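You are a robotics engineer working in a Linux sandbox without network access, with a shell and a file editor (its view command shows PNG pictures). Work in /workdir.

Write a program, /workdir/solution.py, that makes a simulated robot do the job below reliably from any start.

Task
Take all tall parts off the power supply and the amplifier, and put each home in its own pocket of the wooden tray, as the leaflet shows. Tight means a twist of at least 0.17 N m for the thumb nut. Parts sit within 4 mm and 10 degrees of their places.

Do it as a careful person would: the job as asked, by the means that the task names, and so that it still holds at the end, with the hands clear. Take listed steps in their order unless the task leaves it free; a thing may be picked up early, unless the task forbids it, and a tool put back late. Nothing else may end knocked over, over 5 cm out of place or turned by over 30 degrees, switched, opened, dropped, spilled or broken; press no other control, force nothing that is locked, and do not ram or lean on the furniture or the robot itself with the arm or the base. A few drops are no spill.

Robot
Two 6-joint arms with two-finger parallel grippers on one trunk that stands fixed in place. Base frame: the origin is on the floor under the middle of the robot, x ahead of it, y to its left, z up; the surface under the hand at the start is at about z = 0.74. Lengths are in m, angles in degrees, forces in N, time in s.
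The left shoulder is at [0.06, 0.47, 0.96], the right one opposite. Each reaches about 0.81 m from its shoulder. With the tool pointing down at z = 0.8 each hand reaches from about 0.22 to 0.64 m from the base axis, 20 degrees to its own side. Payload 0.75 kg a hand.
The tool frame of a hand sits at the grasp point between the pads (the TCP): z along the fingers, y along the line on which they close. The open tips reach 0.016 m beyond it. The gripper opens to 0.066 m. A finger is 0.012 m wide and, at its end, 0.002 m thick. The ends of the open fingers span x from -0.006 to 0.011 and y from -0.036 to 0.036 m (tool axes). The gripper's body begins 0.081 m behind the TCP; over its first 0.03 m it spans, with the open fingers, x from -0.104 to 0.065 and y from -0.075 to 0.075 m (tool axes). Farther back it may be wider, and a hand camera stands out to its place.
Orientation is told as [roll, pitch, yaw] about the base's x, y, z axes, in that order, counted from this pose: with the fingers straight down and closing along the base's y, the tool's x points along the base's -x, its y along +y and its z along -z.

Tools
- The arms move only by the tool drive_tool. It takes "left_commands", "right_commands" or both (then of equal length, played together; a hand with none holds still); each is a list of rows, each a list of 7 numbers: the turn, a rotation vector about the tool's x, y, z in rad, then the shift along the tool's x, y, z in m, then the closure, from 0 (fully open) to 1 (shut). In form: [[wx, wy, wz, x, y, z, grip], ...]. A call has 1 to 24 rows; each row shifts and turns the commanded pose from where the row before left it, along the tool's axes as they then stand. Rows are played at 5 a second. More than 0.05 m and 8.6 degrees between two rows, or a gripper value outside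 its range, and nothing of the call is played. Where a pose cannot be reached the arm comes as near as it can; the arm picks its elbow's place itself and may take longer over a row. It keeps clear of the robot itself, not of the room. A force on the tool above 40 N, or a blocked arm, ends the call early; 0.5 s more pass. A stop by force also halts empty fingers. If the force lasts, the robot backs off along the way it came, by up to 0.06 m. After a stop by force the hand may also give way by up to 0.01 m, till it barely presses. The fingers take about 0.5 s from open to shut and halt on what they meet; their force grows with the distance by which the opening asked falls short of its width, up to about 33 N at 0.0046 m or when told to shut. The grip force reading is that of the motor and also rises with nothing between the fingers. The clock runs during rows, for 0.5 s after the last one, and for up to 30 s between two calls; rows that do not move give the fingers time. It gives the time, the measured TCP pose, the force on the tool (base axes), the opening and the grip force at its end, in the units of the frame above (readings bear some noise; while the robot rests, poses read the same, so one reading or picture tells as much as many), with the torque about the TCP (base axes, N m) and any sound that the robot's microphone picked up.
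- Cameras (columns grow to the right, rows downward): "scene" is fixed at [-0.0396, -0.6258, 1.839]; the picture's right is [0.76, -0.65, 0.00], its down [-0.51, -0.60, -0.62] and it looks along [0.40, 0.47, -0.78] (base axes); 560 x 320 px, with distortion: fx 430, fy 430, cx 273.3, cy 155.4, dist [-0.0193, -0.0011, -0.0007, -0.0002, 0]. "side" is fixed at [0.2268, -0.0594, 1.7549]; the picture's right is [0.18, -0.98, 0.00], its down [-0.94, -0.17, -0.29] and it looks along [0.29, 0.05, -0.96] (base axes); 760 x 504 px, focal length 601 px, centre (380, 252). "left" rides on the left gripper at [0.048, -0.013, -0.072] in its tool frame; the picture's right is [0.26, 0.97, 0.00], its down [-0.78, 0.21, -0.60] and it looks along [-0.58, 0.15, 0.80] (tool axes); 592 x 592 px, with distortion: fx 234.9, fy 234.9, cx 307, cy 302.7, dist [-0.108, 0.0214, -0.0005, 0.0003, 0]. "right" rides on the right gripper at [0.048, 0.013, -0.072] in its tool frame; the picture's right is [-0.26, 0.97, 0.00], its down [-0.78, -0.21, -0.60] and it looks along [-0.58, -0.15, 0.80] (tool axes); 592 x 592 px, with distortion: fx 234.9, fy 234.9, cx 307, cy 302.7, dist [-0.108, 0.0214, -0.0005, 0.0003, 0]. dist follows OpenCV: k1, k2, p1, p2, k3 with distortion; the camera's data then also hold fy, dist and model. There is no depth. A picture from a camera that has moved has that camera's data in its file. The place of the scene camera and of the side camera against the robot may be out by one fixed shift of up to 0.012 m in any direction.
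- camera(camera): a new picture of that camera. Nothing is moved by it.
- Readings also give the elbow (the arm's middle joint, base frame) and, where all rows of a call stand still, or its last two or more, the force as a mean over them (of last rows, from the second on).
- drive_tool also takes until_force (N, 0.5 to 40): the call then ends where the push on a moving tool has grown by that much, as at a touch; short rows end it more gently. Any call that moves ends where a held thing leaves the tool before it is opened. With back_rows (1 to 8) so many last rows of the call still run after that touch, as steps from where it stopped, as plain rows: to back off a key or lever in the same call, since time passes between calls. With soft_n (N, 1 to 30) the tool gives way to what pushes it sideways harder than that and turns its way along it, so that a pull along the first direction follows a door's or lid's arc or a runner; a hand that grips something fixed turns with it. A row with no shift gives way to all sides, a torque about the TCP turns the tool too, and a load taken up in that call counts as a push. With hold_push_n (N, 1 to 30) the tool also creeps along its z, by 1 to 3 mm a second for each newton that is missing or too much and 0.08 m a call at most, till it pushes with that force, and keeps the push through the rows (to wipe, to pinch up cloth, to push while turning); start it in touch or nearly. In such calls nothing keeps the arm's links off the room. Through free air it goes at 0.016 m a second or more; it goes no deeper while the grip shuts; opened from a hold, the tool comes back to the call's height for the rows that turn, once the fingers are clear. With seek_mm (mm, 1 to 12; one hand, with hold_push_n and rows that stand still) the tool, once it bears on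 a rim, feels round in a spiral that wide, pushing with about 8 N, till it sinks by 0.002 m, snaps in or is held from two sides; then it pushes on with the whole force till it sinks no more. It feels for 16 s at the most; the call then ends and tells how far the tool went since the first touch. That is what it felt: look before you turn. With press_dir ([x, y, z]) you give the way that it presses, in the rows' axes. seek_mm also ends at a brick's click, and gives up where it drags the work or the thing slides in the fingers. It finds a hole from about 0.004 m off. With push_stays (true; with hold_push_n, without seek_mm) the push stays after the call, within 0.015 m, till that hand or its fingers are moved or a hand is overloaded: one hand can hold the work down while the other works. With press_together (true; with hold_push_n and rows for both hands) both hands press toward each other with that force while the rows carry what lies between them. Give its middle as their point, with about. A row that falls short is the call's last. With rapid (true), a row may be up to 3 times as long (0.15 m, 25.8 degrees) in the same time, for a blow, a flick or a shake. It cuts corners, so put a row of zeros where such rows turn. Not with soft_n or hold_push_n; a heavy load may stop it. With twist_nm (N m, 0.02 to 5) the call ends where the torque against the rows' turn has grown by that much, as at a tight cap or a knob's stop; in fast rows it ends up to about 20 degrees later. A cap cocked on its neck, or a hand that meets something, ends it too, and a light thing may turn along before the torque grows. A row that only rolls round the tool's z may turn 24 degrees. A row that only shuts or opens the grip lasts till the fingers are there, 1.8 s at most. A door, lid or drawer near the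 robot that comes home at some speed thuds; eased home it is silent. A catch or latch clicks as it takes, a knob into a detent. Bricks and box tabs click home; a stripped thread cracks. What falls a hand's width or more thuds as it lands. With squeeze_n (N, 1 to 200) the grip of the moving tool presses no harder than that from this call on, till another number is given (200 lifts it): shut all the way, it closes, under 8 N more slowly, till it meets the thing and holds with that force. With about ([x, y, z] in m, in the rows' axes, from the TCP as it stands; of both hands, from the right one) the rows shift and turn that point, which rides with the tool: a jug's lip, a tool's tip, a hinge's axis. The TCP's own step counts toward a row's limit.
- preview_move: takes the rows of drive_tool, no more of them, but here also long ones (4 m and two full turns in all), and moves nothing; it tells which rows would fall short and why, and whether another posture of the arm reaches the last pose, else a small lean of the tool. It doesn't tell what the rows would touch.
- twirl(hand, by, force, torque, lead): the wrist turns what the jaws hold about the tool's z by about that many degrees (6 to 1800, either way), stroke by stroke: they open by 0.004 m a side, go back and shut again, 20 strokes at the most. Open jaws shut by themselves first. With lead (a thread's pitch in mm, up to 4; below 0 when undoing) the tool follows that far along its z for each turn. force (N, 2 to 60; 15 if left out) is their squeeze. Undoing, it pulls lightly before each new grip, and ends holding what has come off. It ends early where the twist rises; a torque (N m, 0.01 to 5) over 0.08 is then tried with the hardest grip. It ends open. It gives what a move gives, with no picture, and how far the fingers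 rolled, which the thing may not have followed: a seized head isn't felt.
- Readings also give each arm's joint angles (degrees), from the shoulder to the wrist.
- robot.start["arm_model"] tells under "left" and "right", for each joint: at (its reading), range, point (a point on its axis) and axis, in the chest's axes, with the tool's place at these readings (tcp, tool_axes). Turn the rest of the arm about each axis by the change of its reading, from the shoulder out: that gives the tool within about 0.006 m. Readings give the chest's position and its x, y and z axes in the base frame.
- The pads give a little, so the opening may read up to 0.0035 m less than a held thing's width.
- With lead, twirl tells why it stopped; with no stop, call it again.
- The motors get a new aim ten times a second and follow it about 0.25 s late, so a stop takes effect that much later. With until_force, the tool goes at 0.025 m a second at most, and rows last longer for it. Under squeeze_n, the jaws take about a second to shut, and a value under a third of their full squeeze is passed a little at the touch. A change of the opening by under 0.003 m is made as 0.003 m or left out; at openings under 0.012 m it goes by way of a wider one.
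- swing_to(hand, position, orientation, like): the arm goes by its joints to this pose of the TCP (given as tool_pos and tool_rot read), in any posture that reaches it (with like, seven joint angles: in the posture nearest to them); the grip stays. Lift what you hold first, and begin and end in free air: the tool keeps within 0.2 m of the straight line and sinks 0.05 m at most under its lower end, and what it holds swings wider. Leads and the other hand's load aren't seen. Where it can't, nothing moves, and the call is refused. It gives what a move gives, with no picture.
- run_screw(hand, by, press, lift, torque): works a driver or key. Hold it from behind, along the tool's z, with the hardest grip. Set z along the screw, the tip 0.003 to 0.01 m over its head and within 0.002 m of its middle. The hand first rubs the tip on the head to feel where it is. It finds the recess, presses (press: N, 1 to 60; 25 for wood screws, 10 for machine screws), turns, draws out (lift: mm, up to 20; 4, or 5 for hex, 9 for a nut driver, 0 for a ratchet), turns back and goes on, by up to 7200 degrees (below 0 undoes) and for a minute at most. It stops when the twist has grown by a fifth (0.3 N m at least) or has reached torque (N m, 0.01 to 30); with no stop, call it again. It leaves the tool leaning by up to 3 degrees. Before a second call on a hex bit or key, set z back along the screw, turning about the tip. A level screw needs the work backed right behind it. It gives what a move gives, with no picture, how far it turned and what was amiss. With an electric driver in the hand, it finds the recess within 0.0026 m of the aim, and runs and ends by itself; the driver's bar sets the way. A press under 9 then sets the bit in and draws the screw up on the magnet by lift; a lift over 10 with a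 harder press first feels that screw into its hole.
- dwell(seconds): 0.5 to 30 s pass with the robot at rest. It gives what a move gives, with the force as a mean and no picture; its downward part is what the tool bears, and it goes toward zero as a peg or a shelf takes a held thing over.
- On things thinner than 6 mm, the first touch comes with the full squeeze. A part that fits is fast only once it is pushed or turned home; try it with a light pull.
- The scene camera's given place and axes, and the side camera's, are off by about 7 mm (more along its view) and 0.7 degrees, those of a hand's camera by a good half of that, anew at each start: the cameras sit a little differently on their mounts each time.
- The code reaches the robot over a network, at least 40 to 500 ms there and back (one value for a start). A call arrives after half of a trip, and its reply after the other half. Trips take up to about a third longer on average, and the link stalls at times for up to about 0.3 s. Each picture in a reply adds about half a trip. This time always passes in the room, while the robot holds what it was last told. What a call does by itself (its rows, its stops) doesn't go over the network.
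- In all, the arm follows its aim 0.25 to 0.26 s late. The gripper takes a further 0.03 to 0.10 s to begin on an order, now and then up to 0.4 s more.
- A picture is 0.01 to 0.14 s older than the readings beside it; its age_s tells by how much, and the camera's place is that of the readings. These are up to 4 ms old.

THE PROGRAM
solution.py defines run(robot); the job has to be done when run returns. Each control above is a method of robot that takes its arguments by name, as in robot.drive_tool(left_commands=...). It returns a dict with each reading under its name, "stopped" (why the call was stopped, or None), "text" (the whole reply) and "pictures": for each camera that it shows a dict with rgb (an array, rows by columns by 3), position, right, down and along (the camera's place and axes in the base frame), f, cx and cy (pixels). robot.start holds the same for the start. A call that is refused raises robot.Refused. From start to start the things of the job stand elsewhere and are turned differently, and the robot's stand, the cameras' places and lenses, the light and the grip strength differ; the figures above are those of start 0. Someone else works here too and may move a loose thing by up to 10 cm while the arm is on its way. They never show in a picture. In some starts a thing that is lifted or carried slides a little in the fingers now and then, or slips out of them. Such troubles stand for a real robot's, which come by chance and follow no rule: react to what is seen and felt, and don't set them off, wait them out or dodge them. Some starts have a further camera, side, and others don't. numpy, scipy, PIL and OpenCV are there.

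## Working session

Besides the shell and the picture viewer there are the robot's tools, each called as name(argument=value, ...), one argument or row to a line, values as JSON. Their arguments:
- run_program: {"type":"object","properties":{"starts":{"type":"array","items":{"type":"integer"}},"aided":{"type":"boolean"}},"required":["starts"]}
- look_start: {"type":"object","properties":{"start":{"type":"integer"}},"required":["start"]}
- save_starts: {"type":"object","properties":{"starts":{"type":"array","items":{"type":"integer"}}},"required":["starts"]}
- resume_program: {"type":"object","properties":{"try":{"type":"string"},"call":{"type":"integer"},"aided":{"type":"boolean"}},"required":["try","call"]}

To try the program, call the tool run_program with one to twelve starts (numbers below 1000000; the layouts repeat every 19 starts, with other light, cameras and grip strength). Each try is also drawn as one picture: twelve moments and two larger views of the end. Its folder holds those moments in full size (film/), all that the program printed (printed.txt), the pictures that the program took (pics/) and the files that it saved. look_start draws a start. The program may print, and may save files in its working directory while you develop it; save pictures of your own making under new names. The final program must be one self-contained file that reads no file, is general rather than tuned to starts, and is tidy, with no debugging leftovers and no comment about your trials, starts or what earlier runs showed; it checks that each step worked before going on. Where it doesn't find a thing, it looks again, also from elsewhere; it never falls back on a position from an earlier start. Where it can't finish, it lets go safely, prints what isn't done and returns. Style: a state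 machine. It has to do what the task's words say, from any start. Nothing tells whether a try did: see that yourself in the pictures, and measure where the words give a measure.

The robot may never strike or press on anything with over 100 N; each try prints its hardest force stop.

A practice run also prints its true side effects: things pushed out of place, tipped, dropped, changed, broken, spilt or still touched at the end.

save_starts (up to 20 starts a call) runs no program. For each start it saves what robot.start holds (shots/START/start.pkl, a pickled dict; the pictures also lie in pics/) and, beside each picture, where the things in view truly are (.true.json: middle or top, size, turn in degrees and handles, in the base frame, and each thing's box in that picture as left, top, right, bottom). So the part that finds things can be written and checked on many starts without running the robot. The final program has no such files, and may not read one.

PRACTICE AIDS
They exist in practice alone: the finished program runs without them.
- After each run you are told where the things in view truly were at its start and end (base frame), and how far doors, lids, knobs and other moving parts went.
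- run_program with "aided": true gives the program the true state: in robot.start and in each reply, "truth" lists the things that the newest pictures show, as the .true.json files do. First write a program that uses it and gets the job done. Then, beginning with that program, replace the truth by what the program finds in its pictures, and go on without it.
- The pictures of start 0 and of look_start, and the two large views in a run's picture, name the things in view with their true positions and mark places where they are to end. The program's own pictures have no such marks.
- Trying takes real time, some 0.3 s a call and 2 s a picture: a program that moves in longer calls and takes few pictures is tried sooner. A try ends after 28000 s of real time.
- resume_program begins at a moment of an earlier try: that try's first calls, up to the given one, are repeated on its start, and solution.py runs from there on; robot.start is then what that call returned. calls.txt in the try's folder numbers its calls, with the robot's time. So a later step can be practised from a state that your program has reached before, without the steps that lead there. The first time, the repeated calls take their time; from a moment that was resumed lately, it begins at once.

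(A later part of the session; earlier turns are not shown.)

```bash
cd /workdir && cat src/e_bench.py src/f_plan.py
```

```text
# ---------------------------------------------------------------- the bench and what lies on it

@dataclass
class Place:
    """A pose against a landmark."""
    base: str
    local: np.ndarray


@dataclass(eq=False)
class Part:
    """Its state is 'mounted', 'loose', 'held', 'lost' or 'home'."""
    kind: Kind
    place: Place
    state: str
    pocket: tuple = None
    tries: int = 0

    def lose(self):
        self.state, self.pocket = "lost", None


# The table, in millimetres: how far its front edge lies before the boards' middles, its depth and its width.
TABLE_FRONT, TABLE_DEPTH, TABLE_WIDTH = 165, 650, 1200


class Bench:
    def __init__(self, calibration):
        self.calibration = calibration
        self.parts = [Part(KINDS[name], Place(board, pose(None, np.array(at) * MM)), "mounted")
                      for board, seats in SEATS.items() for name, *at in seats]
        self.parts.append(Part(KINDS["cover"], Place("supply", np.eye(4)), "lost"))
        self.leaflet = None

    def pose_at(self, place):
        return self.calibration.landmark(place.base) @ place.local

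    def pose_of(self, part):
        return self.pose_at(part.place)

    def place(self, kind, T):
        """A pose, tied to the tray if it lies on that, else to the nearer board."""
        middle = apply(T, kind.middle)
        on_tray = np.abs(apply(inv(self.calibration.landmark("tray")), middle)[:2]) < np.array(TRAY_SIZE[:2]) * MM / 2
        base = "tray" if on_tray.all() else BOARD_OF["left" if middle[1] > 0 else "right"]
        return Place(base, inv(self.calibration.landmark(base)) @ T)

    def put(self, part, T, state, pocket=None):
        part.place, part.state, part.pocket = self.place(part.kind, T), state, pocket

    def bodies(self, but=None):
        """Everything that stands on the bench, as (body, pose, margin)."""
        standing = [part for part in self.parts if part is not but and part.state in ("mounted", "loose", "home")]
        return ([(body, self.pose_of(part), MM) for part in standing for body in part.kind.shape.bodies]
                + [(body, self.calibration.landmark("supply"), -0.5 * MM) for body in STUDS])

    def is_free(self, part):
        return part.state != "mounted" or not any(
            other.kind.name == HELD_BY.get(part.kind.name) and other.state == "mounted" for other in self.parts)

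    def free_pockets(self, part):
        return [pocket for pocket in POCKETS[part.kind.name]
                if all(other is part or other.pocket != pocket for other in self.parts)]

    def home(self, pocket):
        return self.calibration.landmark("tray") @ pose(None, (pocket[0] * MM, pocket[1] * MM, -POCKET_DEPTH))

    def pocket_at(self, part, T):
        """The free pocket that the part sits in at this pose, if any."""
        for pocket in self.free_pockets(part):
            home = self.home(pocket)
            distance, angle = part.kind.apart(T, home)
            if distance < 3.6 * MM and angle < 9.5 * DEG and tilt_of(T) < 6 * DEG and T[2, 3] < home[2, 3] + 2.8 * MM:
                return pocket
        return None

    def seats(self, kind):
        return [self.calibration.landmark(board) @ pose(None, np.array(at) * MM)
                for board, seats in SEATS.items() for name, *at in seats if name == kind.name]

    def on_stud(self, part, T):
        return part.kind.name == "nut" and any(part.kind.apart(T, raised(seat, rise * MM))[0] < 3.5 * MM
                                               for seat in self.seats(part.kind) for rise in (0, 3, 6))

    def table(self):
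        """The middle of the table's front edge; the boards are screwed down at a set distance from it."""
        left, right = (self.calibration.landmark(BOARD_OF[hand])[:3, 3] for hand in HANDS)
        middle = flat_pose(*(left + right)[:2] / 2, TABLE_Z, math.atan2(right[0] - left[0], left[1] - right[1]))
        return middle @ pose(None, (-TABLE_FRONT * MM, 0, 0))


class Relief:
    """The bench as a map of heights with a cell for each square millimetre."""
    CORNER, CELLS = np.array([0.15, -0.75]), (850, 1500)

    def __init__(self, bench, but=None, bare=False):
        self.heights = np.full(self.CELLS, TABLE_Z - 0.05, np.float32)
        self.widened = {0: self.heights}
        landmark = bench.calibration.landmark
        self.lay(bench.table(), (TABLE_DEPTH / 2, 0, TABLE_DEPTH, TABLE_WIDTH), 0)
        for board in SEATS:
            self.lay(landmark(board), (0, 0, 24, 248), -1)
            self.lay(landmark(board), (0, 0, *BOARD_SIZE), 1)
        self.lay(landmark("tray"), (0, 0, *TRAY_SIZE[:2]), 0)
        for pocket in ALL_POCKETS:
            self.lay(landmark("tray"), pocket, -POCKET_DEPTH / MM)
        things = [] if bare else [apply(T, body.corners) for body, T, _ in bench.bodies(but)]
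        if bench.leaflet is not None and not bare:
            _, _, (depth, half, height), _ = LEAFLET_CORNERS
            things += [apply(bench.leaflet, box_corners((x, depth + 20), (-half - 6, half + 6),
                                                        [min(1.05, (x + 22) / depth) * height]))
                       for x in np.arange(-8, depth, 8)]
        for corners in sorted(things, key=lambda corners: corners[:, 2].max()):
            self.paint(corners)

    def lay(self, T, patch, height):
        x, y, width, depth = patch
        self.paint(apply(T, box_corners((x - width / 2, x + width / 2), (y - depth / 2, y + depth / 2), [height])))

    def paint(self, corners):
        outline = cv2.convexHull(((corners[:, :2] - self.CORNER) / MM)[:, ::-1].round().astype(np.int32))
        cv2.fillConvexPoly(self.heights, outline, float(corners[:, 2].max()))

    def cells(self, points):
        cell = np.clip((points[..., :2] - self.CORNER) / MM + 0.5, 0, np.array(self.CELLS) - 1).astype(np.int32)
        return cell[..., 0], cell[..., 1]

    def under(self, points, margin=0):
        """The greatest height within margin (in millimetres) of each point; for a margin below zero, the least."""
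        if margin not in self.widened:
            disc = cv2.getStructuringElement(cv2.MORPH_ELLIPSE, (2 * abs(margin) + 1,) * 2)
            self.widened[margin] = (cv2.dilate if margin > 0 else cv2.erode)(self.heights, disc)
        return self.widened[margin][self.cells(points)]

    def room(self, poses, points, margin):
        """For each pose, how high the lowest of the points stands above the map."""
        world = points @ poses[:, :3, :3].transpose(0, 2, 1) + poses[:, None, :3, 3]
        return (world[..., 2] - self.under(world, margin)).min(1)

    def resting_poses(self, kind, attitudes, tiles, step, leaning):
        """Groups of poses in which a part comes to rest over the tiles' points: level, or else leaning on something."""
        angles = np.arange(1, 5) * min(step, 12 * DEG)
        tilts = [np.eye(3)] + [rot_of(axis * angle) for angle in angles for axis in radials(8) @ rot_z(math.pi / 8)]
        cloud = np.r_[kind.corners, kind.cloud[::math.ceil(len(kind.cloud) / 50)]] - kind.middle
        for attitude, points in itertools.product(attitudes, tiles):
            turns = rot_z(yaw_of(attitude)) @ np.array(tilts) @ rot_z(-yaw_of(attitude)) @ attitude[:3, :3]
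            spread = (cloud @ turns.transpose(0, 2, 1))[:, None].astype(np.float32)
            middles = (self.under(points[:, None].astype(np.float32) + spread, -2) - spread[..., 2]).max(2)
            middles[0] -= 0.5 * MM
            lowest = middles.argmin(0)
            for k in np.unique(lowest[lowest > 0] if leaning else lowest[lowest == 0]):
                chosen = (lowest == k) & (middles[k] > TABLE_Z)
                poses = np.tile(pose(turns[k], -turns[k] @ kind.middle), (chosen.sum(), 1, 1))
                poses[:, :3, 3] += np.c_[points[chosen, :2], middles[k, chosen]]
                if len(poses):
                    yield poses

    def level_spots(self, patch=30):
        """The roomiest point of each patch of bare table or tray top, and the room round it."""
        level = (np.abs(self.heights - TABLE_Z) < 1e-4) | (np.abs(self.heights - TRAY_Z) < 1e-4)
        level &= cv2.morphologyEx(self.heights, cv2.MORPH_GRADIENT, np.ones((3, 3))) < 1e-4
        room = cv2.distanceTransform(level.astype(np.uint8), cv2.DIST_L2, 5) * MM
        spots = []
        for i, j in itertools.product(*(range(0, n, patch) for n in self.CELLS)):
            part = room[i:i + patch, j:j + patch]
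            cell = tuple(np.add(np.unravel_index(part.argmax(), part.shape), (i, j)))
            if room[cell] > 8 * MM:
                spots.append((np.r_[self.CORNER + np.array(cell) * MM, self.heights[cell]], room[cell]))
        return spots


# ---------------------------------------------------------------- planning

BITE = 3 * MM
PINCH = FINGER_TIP - UP * BITE
PLAY = 4 * MM
RELAY_COST = 2.5


@dataclass
class Stance:
    """A pose near the part's own that the closing fingers may take it for, given against its own;
    how much wider they open for that, and what it costs."""
    offset: np.ndarray
    wider: float
    cost: float


@dataclass
class Leg:
    """One carry: the tool's pose on the part, and the part's place at the end."""
    cost: float
    hand: str
    stance: Stance
    grasp: np.ndarray
    width: float
    goal: Place
    pocket: tuple


@dataclass
class Grasps:
    """poses[i, j] is the tool in the part's frame; those of one i differ by the part's symmetry."""
    poses: np.ndarray
    widths: np.ndarray
    costs: np.ndarray


@functools.cache
def grasps_of(kind):
    poses, widths, costs = [], [], []
    for rank, (heading, width, height) in enumerate(kind.grips):
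        for flip, lean in itertools.product((0, 180) if kind.symmetry == 1 else (0,), range(-170, 181, 10)):
            R = tool_rotation((heading + flip) * DEG, lean * DEG)
            poses.append(kind.turns @ pose(R, UP * height * MM - R @ PINCH))
            widths.append(width * MM)
            costs.append(0.5 * rank)
    return Grasps(np.array(poses), np.array(widths), np.array(costs))


def fall_into_pocket(grasp):
    """How far above a pocket's floor a part hangs when the fingertips meet the tray."""
    return max(0.0, POCKET_DEPTH - apply(grasp, both_fingers(0.02))[:, 2].min())


def posture_costs(shoulder, poses):
    """How awkward each tool pose is for an arm; infinite where it can't be taken and left upward."""
    R = poses[:, :3, :3]
    wrist = poses[:, :3, 3] - R[:, :, 2] * HAND_LENGTH - shoulder
    reach = np.maximum(np.linalg.norm(wrist, axis=1), np.linalg.norm(wrist + UP * 0.05, axis=1))
    lean = np.arccos(np.clip(-R[:, 2, 2], -1, 1))
    costs = np.full(len(poses), np.inf)
    possible = np.flatnonzero((reach < 0.597) & (reach > 0.25) & (lean < 56 * DEG))
    q = backward(pose(None, -shoulder) @ poses[possible]).T
    within = (np.abs(q[3]) < 100 * DEG) & (q[4] > 22 * DEG) & (q[4] < 118 * DEG) & (np.abs(q[5]) < 160 * DEG)
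    cost = ((lean[possible] / (32 * DEG)) ** 2 + (np.maximum(reach[possible] - 0.572, 0) / 0.018) ** 2
            + 0.5 * (q[5] / math.pi) ** 2 + 0.6 * (q[3] / (90 * DEG)) ** 2 + 3 * np.maximum(q[4] - 105 * DEG, 0))
    costs[possible] = np.where(within, cost, np.inf)
    return costs


def crowding_costs(relief, poses, width):
    """How near the hand comes to other things in each pose; infinite where it would touch."""
    fingers, costs = both_fingers(min(FULL_GAP, width + 2 * PLAY)), np.zeros(len(poses))
    for points, margin, height, cost in ((BODY_POINTS, 4, 3, np.inf), (fingers, 2, -0.3, np.inf),
                                         (fingers, 4, -0.3, 0.8), (fingers, 8, -0.3, 0.2),
                                         (BODY_POINTS, 8, 7, 0.8), (BODY_POINTS, 16, 12, 0.3)):
        clear = np.flatnonzero(np.isfinite(costs))
        costs[clear] += np.where(relief.room(poses[clear], points, margin) < height * MM, cost, 0)
    return costs


class Planner:
    """Finds a part's next carry: home if one grasp serves at both ends, else to a put-down
    from where the other hand or another grasp takes it on."""

    def __init__(self, bench, part):
        self.bench, self.part, self.kind = bench, part, part.kind
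        self.relief = Relief(bench, but=part)
        self.start = bench.pose_of(part)
        self.grasps = grasps_of(self.kind)
        self.pockets = bench.free_pockets(part)
        self.homes = np.array([bench.home(pocket) for pocket in self.pockets])

    def costs(self, places, grasps, longest_fall=None, wider=0):
        """Costs as [hand, place, sort of grasp, symmetric turn]; with longest_fall, the places are pockets."""
        if len(places) > 100:
            return np.concatenate([self.costs(places[k:k + 100], grasps) for k in range(0, len(places), 100)], 1)
        poses, own = places[:, None, None] @ grasps.poses, grasps.costs / 2
        if longest_fall:
            falls = np.array([fall_into_pocket(turned[0]) for turned in grasps.poses])
            poses[..., 2, 3] += falls[:, None]
            own = own + np.where(falls < longest_fall, (falls / (3 * MM)) ** 2, np.inf)
        costs = np.array([posture_costs(self.bench.calibration.shoulders[hand], poses.reshape(-1, 4, 4))
                          for hand in HANDS]).reshape(2, *poses.shape[:3])
        for width in np.unique(grasps.widths):
            which = np.isfinite(costs).any(0) & (grasps.widths == width)[:, None]
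            costs[:, which] += crowding_costs(self.relief, poses[which], width + wider)
        return costs + own[:, None]

    def stances(self):
        """A loose part may be gripped higher up, and as if it lay level or a little turned."""
        if self.part.state == "mounted":
            return [Stance(np.eye(4), 0, 0)]
        level = self.kind.levelled(self.start)
        poses = [self.start] + [self.kind.turned(level, rot_z(skew * DEG)) for skew in (0, 10, -10, 20, -20)]
        stances = []
        for T, rise in itertools.product(poses, (0, 2, 4)):
            angle = gap_between(T, self.start)[1]
            stances.append(Stance(inv(self.start) @ raised(T, rise * MM), 0.025 * angle,
                                  (angle / (9 * DEG)) ** 2 + (rise / 2) ** 2))
        return stances

    def put_downs(self, thorough):
        """Resting poses on free, level places, and how risky each is.  Unless the search is thorough,
        they are upright and where both hands reach."""
        attitudes = self.kind.attitudes((30 if thorough else 15) * DEG, self.kind.sides()[:None if thorough else 1])
        attitudes = attitudes[attitudes[:, 2, 2] > -0.5]
        shoulders, table = np.array(list(self.bench.calibration.shoulders.values())), inv(self.bench.table())
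        places, risks = [], []
        for spot, room in self.relief.level_spots(45 if thorough else 30):
            reaches = np.linalg.norm((shoulders - spot)[:, :2], axis=1)
            if reaches.max() < 0.7 or (thorough and reaches.min() < 0.66 and room > 0.035):
                there = pose(None, spot) @ attitudes
                points = self.kind.cloud @ there[:, :3, :3].transpose(0, 2, 1) + there[:, None, :3, 3]
                level = ((self.relief.under(points, 4) < spot[2] + 1e-4)
                         & (self.relief.under(points) > spot[2] - 1e-4)).all(1)
                edge = apply(table, points)[..., 0].min(1)
                rolls = (there[:, 2, 2] < 0.5) & (not self.kind.symmetry)
                risk = (np.maximum(1 - edge / 0.015, 0) + (0.5 + 4 * rolls) * np.exp(-edge / 0.04)
                        + (0.2 + rolls) * (spot[2] > TABLE_Z + MM) + 1.0 * (there[:, 2, 2] < 0.5)
                        + 0.4 * (self.relief.under(points, 8) > spot[2] + MM).any(1))
                places += list(there[level & (edge > 3 * MM)])
                risks += list(risk[level & (edge > 3 * MM)])
        return np.array(places).reshape(-1, 4, 4), np.array(risks)

    def relays(self, thorough):
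        """The put-downs, and the cost of getting home from each."""
        places, risks = self.put_downs(thorough)
        each = self.costs(places, self.grasps).min(3)
        holding = direct = self.costs(self.homes, self.grasps, 3.8 * MM).min((1, 3))
        for _ in range(4):
            onward = (each + holding[:, None]).min((0, 2)) + risks + RELAY_COST
            holding = np.minimum(direct, (each + onward[:, None]).min(1, initial=np.inf))
        return places[np.isfinite(onward)], onward[np.isfinite(onward)]

    def cheapest(self, grasps, stances, pick, places, there, onward, pockets=None):
        """pick holds the costs of taking the part, as [hand, stance, sort of grasp, symmetric turn]."""
        total = pick.min((1, 3))[:, None] + there.min(3) + onward[:, None]
        h, k, i = np.unravel_index(total.argmin(), total.shape)
        s, j = np.unravel_index(pick[h, :, i].argmin(), pick[h, :, i].shape)
        goal = places[k] @ grasps.poses[i, there[h, k, i].argmin()] @ inv(grasps.poses[i, j])
        return Leg(total[h, k, i], HANDS[h], stances[s], grasps.poses[i, j], grasps.widths[i],
                   self.bench.place(self.kind, goal), pockets and pockets[k])

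    def plan(self, arm=None, width=None, home=True):
        """The best leg; with an arm, the best one for the way in which that holds the part."""
        if arm:
            grasps = Grasps(self.kind.turns[None] @ arm.hold.grasp, np.array([width]), np.zeros(1))
            stances, pick = [Stance(np.eye(4), 0, 0)], np.full((2, 1, *grasps.poses.shape[:2]), np.inf)
            pick[HANDS.index(arm.hand), 0, 0, 0] = 0
        else:
            grasps, stances = self.grasps, self.stances()
            pick = np.concatenate([self.costs((self.start @ stance.offset)[None], grasps, wider=stance.wider)
                                   + stance.cost for stance in stances], 1)
            if self.kind.name == "nut" and self.part.state == "mounted":
                pick[:, :, (grasps.poses[:, 0, 2, 2] > -0.999) | (grasps.costs > 0)] = np.inf
        at_home = self.costs(self.homes, grasps, (6.5 if arm else 3.8) * MM)
        leg = self.cheapest(grasps, stances, pick, self.homes, at_home, np.array([0 if home else np.inf]), self.pockets)
        for thorough, enough in ((False, RELAY_COST + 1), (True, 8 * RELAY_COST)):
            if leg.cost > pick.min() + enough:
                places, onward = self.relays(thorough)
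                if len(places):
                    relay = self.cheapest(grasps, stances, pick, places, self.costs(places, grasps), onward)
                    leg = min(leg, relay, key=lambda option: option.cost)
        return leg
```

```bash
cd /workdir && cat src/g_work.py
```

```text
# ---------------------------------------------------------------- moving about and looking

def mirrored(hand, x, y, z, heading, lean):
    """A tool pose that is given for the left hand, or its mirror image for the right."""
    s = SIDE[hand]
    return pose(tool_rotation(s * heading * DEG, lean * DEG), (x, s * y, z))


def within_reach(arm, T, reach=0.597):
    """The pose drawn in toward the shoulder, if the arm can't stretch to it."""
    wrist = T[:3, 3] - T[:3, 2] * HAND_LENGTH - arm.shoulder[:3, 3]
    share = math.sqrt(reach ** 2 - wrist[2] ** 2) / math.hypot(wrist[0], wrist[1])
    return shifted(T, np.array([wrist[0], wrist[1], 0]) * min(0, share - 1))


PARKED = (0.33, 0.42, 0.96, 0, 15)
LOOKOUTS = {
    "tray": [(0.41, 0.06, 0.95, -5, 25), (0.45, 0.1, 0.97, -35, 20), (0.36, 0.0, 0.99, -15, 20)],
    "board": [(0.44, 0.34, 0.95, 0, 22), (0.48, 0.3, 0.97, 20, 15), (0.4, 0.42, 0.99, -20, 20)],
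}
# Poses for calibrating, as offsets from a landmark's middle.
TRAY_VIEWS = [(-0.02, 0.15, 0.11, -75, 5), (0.0, 0.02, 0.1, -40, 38), (-0.07, 0.13, 0.1, 15, 12),
              (-0.09, 0.04, 0.11, -110, 10)]
BOARD_VIEWS = [(0.05, 0.0, 0.13, 0, 5), (0.01, -0.05, 0.13, -80, 10), (0.0, 0.05, 0.13, 70, 10)]
SURE = 0.38
# How well a part has to show, against its usual clarity.
PLAINLY, FAIRLY, FAINTLY = 0.8, 0.55, 0.4


class Workplace:
    """The robot at its bench."""

    def __init__(self, robot):
        chest = np.array(robot.start["chest position"])
        self.calibration = Calibration({hand: (chest + robot.start["arm_model"][hand]["point"][1]).round(3)
                                        for hand in HANDS})
        self.arms = {hand: Arm(robot, hand, self.calibration) for hand in HANDS}
        self.bench = Bench(self.calibration)
        self.found = set()

    # ------------------------------------------------------------ moving

    def go(self, arm, goal):
        """Goes up, across and down, no higher than it takes to clear everything."""
        if not arm.known:
            arm.regain_command()
        start, points = arm.tool, arm.points()
        relief = Relief(self.bench) if self.found == set(LANDMARKS) else None
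        low = min(start[2, 3], goal[2, 3])
        for rise in np.arange(0, 0.2, 0.008):
            up, down = (within_reach(arm, raised(T, max(0, low + rise - T[2, 3]))) for T in (start, goal))
            across = subdivided(arm.joints(up), arm.joints(down), 0.012, 3 * DEG)
            poses = np.array([up] + [self.calibration.tool(arm.hand, q) for q in across])
            if relief is None or relief.room(poses, points, 14).min() > 12 * MM:
                break
        path = arm.line(start, up, 0.015) + [arm.joints(up)] if gap_between(start, up)[0] > MM else []
        path += subdivided(arm.joints(up), arm.joints(down), 0.035, 7.5 * DEG)
        path += [arm.joints(down)] + arm.line(down, goal, 0.015) if gap_between(down, goal)[0] > MM else []
        arm.follow(path)

    def park(self, arm):
        if gap_between(arm.tool, mirrored(arm.hand, *PARKED))[0] > 0.05:
            self.go(arm, mirrored(arm.hand, *PARKED))

    def travel(self, arm, goal):
        """Goes there once the other arm is out of the way."""
        self.park(self.arms[OTHER[arm.hand]])
        self.go(arm, goal)

    def above(self, arm, T, least, gap=None):
        """The pose raised by least or more, till the hand is clear of everything."""
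        room = Relief(self.bench).room(T[None], arm.points(gap), 14)[0]
        return within_reach(arm, raised(T, max(least, 14 * MM - room)))

    # ------------------------------------------------------------ landmarks

    def learn_fingers(self, arm, view):
        seen, spread = self.calibration.expect(arm.hand, view.q, "fingers")
        view.fingers = []
        fit = best_fit([(view, [])], finger_shape(view.gap), view.pose @ seen, spread)
        if fit.support > 0.55:
            self.calibration.learn(arm.hand, view.q, "fingers", inv(view.pose) @ fit.pose, fit.information)
        arm.place_view(view)

    def learn_landmark(self, arm, view, name):
        """True if the landmark is where it is expected, False if it isn't, None if it is out of sight."""
        bodies = self.bench.bodies() if self.found == set(LANDMARKS) else []
        if arm.hold:
            bodies += [(body, view.tool @ inv(arm.hold.grasp), 2 * MM) for body in arm.hold.kind.shape.bodies]
        seen, spread = self.calibration.expect(arm.hand, view.q, name)
        if len(view.visible(LANDMARKS[name], view.pose @ seen, bodies)) < 50:
            return None
        fit = best_fit([(view, bodies)], LANDMARKS[name], view.pose @ seen, spread)
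        if fit.support < SURE or fit.count < 40:
            return False
        self.calibration.learn(arm.hand, view.q, name, inv(view.pose) @ fit.pose, fit.information)
        arm.place_view(view)
        return True

    def look(self, arm):
        """Takes a picture and learns from the landmarks in it."""
        view = arm.picture()
        view.landmarks = {name: self.learn_landmark(arm, view, name)
                          for name in ("tray", BOARD_OF[arm.hand]) if name in self.found}
        return view

    def discover(self, view, name):
        """Searches a whole picture for a landmark."""
        if name == "tray":
            middle, size, yaws = (0.5, 0.0), (0.5, 0.5), np.r_[-132:-47:4, 48:133:4]
        else:
            middle, size, yaws = (0.5, 0.345 * SIDE[view.hand]), (0.45, 0.4), np.r_[-110:-69:4]
        _, guess = match_plan(view, name, middle, size, yaws * DEG)
        fit = best_fit([(view, [])], LANDMARKS[name], guess, spread_of([4, 4, 7], [2.2, 2.2, 1.2]), tries=8)
        return fit if fit.support > SURE and fit.count > 80 else None

    def find_landmark(self, arm, name):
        """Looks for a landmark from one lookout after another."""
        for lookout in LOOKOUTS["tray" if name == "tray" else "board"]:
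            self.travel(arm, mirrored(arm.hand, *lookout))
            view = arm.picture()
            if not any(entry[0] == arm.hand for entry in self.calibration.history):
                self.learn_fingers(arm, view)
            fit = self.discover(view, name)
            if fit:
                if name not in self.found or self.found == set(LANDMARKS):
                    self.calibration.set_landmark(name, fit.pose, 0.05, 6 * DEG)
                    self.found.add(name)
                self.calibration.learn(arm.hand, view.q, name, inv(view.pose) @ fit.pose, fit.information)
                return view
        raise Trouble(f"the {name} wasn't found")

    def calibrate(self, arm, name, offsets):
        """Finds a landmark and looks at it from all sides; gives the views."""
        views = [self.find_landmark(arm, name)]
        for offset in offsets:
            self.calibration.reconsider()
            middle = self.calibration.landmark(name)[:3, 3]
            self.travel(arm, within_reach(arm, shifted(mirrored(arm.hand, *offset), middle)))
            views.append(self.look(arm))
        self.calibration.reconsider()
        return views

    def sights(self, views, but=None):
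        """The views as the calibration now places them, each with what may stand in its way."""
        for view in views:
            self.arms[view.hand].place_view(view)
        bodies = self.bench.bodies(but) + [(TrayTop, self.calibration.landmark("tray"), 0.3 * MM)]
        return [(view, bodies) for view in views]

    def find_leaflet(self, views):
        guess = flat_pose(0.69, 0.0, TABLE_Z, 0.0)
        sights = sorted(self.sights(views), key=lambda sight: -len(sight[0].visible(LEAFLET, guess, [])))[:6]
        spread = spread_of([25, 35, 0], [0, 0, 7])[:, [0, 1, 5]]
        rough = [best_fit([sight], LEAFLET, guess, spread).pose for sight in sights[:3]]
        fit = max((refine(sights, LEAFLET, T, spread, reaches=(9, 6, 4, 3, 2)) for T in rough),
                  key=lambda fit: fit.support)
        return fit.pose if fit.support > 0.3 else None

    # ------------------------------------------------------------ parts

    def fit_part(self, part, views, guess, shift, turn):
        """The part's best fit near a guess; shift and turn are spreads along and round the base's axes."""
        spread = spread_of(shift, turn, pose(guess[:3, :3].T, part.kind.middle))
        return best_fit(self.sights(views, part), part.kind.shape, guess, spread)

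    def fit_held(self, arm, view, shift, turn):
        """The held part's best fit; shift and turn are spreads along and round the tool's axes."""
        spread = spread_of(shift, turn, arm.hold.grasp @ pose(None, PINCH))
        return best_fit([(view, [])], arm.hold.kind.shape, view.tool @ inv(arm.hold.grasp), spread)

    def learn_grasp(self, arm, view):
        """Finds how the part sits in the fingers now; tells whether it was seen."""
        kind = arm.hold.kind
        fit = self.fit_held(arm, view, (1.5, 0.3, 2.5), (0.7, 4, 0.7))
        if not kind.shows(fit, PLAINLY):
            slid = self.fit_held(arm, view, (4, 1.5, 5), (5, 16, 7))
            fit = slid if slid.support > fit.support + 0.2 * kind.clarity else fit
        if kind.shows(fit, FAIRLY):
            arm.hold.grasp = inv(fit.pose) @ view.tool
        return kind.shows(fit, FAIRLY)

    def standing(self, part, views):
        """The part's pose if it is seen to stand about where it is thought to, else None."""
        expected, kind = self.bench.pose_of(part), part.kind
        level = self.fit_part(part, views, expected, (1.3, 1.3, 0.4), (0.5, 0.5, 2.5))
        free = self.fit_part(part, views, expected, 2.5, 5)
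        if not kind.shows(level, FAIRLY) or free.support > level.support + 0.2 * kind.clarity:
            return None
        return right_way_round(self.sights(views, part), kind, level.pose)

    def viewpoints(self, point, count):
        """An arm, and poses from which its camera sees a point from sides as far apart as may be."""
        turns = np.array([tool_rotation(heading * DEG, lean * DEG) for heading in range(-180, 180, 20)
                          for lean in (0, 15, 30, 45)])
        poses = np.array([pose(R, point - R[:, 2] * distance) for R in turns for distance in (0.1, 0.13, 0.18)])
        room = Relief(self.bench).room(poses, np.r_[both_fingers(FULL_GAP), BODY_POINTS], 14)
        free = (room > 20 * MM) & (poses[:, 2, 3] > TABLE_Z + 0.095)
        far = 8 * np.linalg.norm(poses[:, :3, 3] - point, axis=1)
        costs = {hand: np.where(free, posture_costs(self.calibration.shoulders[hand], poses) + far, np.inf)
                 for hand in HANDS}
        hand = min(HANDS, key=lambda hand: np.minimum(np.sort(costs[hand])[:40], 20).sum())
        bearings, cost, chosen = unit((poses @ camera_mount(hand))[:, :3, 3] - point), costs[hand], []
        while len(chosen) < count and np.isfinite(cost).any():
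            chosen.append(poses[cost.argmin()])
            cost = cost + 5 * np.exp(-(np.linalg.norm(bearings - bearings[cost.argmin()], axis=1) / 0.45) ** 2)
        return self.arms[hand], chosen

    def look_round(self, point):
        """Views of a point from several sides.  If they miss the tray, that is found anew."""
        arm, poses = self.viewpoints(point, 3)
        views = []
        for T in poses:
            self.travel(arm, T)
            if arm.closure > 0:
                arm.open(FULL_GAP)
            views.append(self.look(arm))
        tray_seen = [view.landmarks["tray"] for view in views]
        if tray_seen.count(False) > tray_seen.count(True):
            self.find_landmark(arm, "tray")
        return views

    def rests(self, part, T, relief, bare):
        """Whether a part can lie at this pose: on something, and in nothing."""
        cloud = apply(T, part.kind.cloud)
        inside = [body.distance(apply(inv(place), cloud)).min() for body, place, _ in self.bench.bodies(part)]
        return (min(inside) > -4 * MM and bare.room(T[None], part.kind.cloud, -3)[0] > -3 * MM
                and relief.room(T[None], part.kind.cloud, 3)[0] < 4 * MM)

    def hunt(self, part, views, middle, reach, sides):
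        """The best fit of a part that lies on one of these sides within reach of the middle, or None."""
        kind, relief, bare = part.kind, Relief(self.bench, but=part), Relief(self.bench, bare=True)
        pitch = np.clip(np.ptp(kind.corners, axis=0).min() / 8, 2 * MM, 4 * MM)
        step = np.clip(2 * pitch / kind.radius, 6 * DEG, 20 * DEG)
        cells = np.array([(x, y, 0) for x in np.arange(-7.5, 8) for y in np.arange(-7.5, 8)]) * pitch
        steps = np.arange(-math.ceil(reach / 16 / pitch), math.ceil(reach / 16 / pitch) + 1) * 16 * pitch
        tiles = [middle + (x, y, 0) + cells for x in steps for y in steps if math.hypot(x, y) < reach + 8 * pitch]
        fitting = self.bench.seats(kind) + [self.bench.home(pocket) for pocket in self.bench.free_pockets(part)]
        fits = [self.fit_part(part, views, T, 2, 4) for T in fitting if np.linalg.norm(T[:2, 3] - middle[:2]) < reach]
        for leaning in (False, True):
            groups = relief.resting_poses(kind, kind.attitudes(step, sides), tiles, step, leaning)
            for T in sweep(self.sights(views, part), kind, groups, pitch, 12):
                fit = self.fit_part(part, views, T, 2.5, 5)
                fits += [fit] if self.rests(part, fit.pose, relief, bare) else []
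            best = max(fits, key=kind.evidence, default=None)
            if best and kind.shows(best, PLAINLY):
                break
        return best

    def find(self, part):
        """Looks for a part where it was last, then in widening rings; gives its pose, or None."""
        kind, centre = part.kind, apply(self.bench.pose_of(part), part.kind.middle)
        spots = np.r_[[np.zeros(3)], radials(6) * 0.15, radials(12) * 0.29] + (*centre[:2], TRAY_Z)
        found = []
        for k, middle in enumerate(spots):
            views = self.look_round(middle) if Relief(self.bench).under(middle, 40) >= TABLE_Z - MM else []
            if not views:
                continue
            fit = self.fit_part(part, views, self.bench.pose_of(part), 2.5, 5)
            if k or not kind.shows(fit, PLAINLY):
                fit = self.hunt(part, views, middle, 0.1, kind.sides(by_outline=True))
                if fit and kind.shows(fit, FAINTLY):
                    views = self.look_round(apply(fit.pose, kind.middle))
                    fit = self.fit_part(part, views, fit.pose, 2.5, 5) if views else None
            if fit and kind.shows(fit, FAIRLY):
                found.append((kind.evidence(fit), right_way_round(self.sights(views, part), kind, fit.pose)))
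            if fit and kind.shows(fit, PLAINLY) or found and k >= 6:
                break
        return max(found, key=lambda entry: entry[0])[1] if found else None
```

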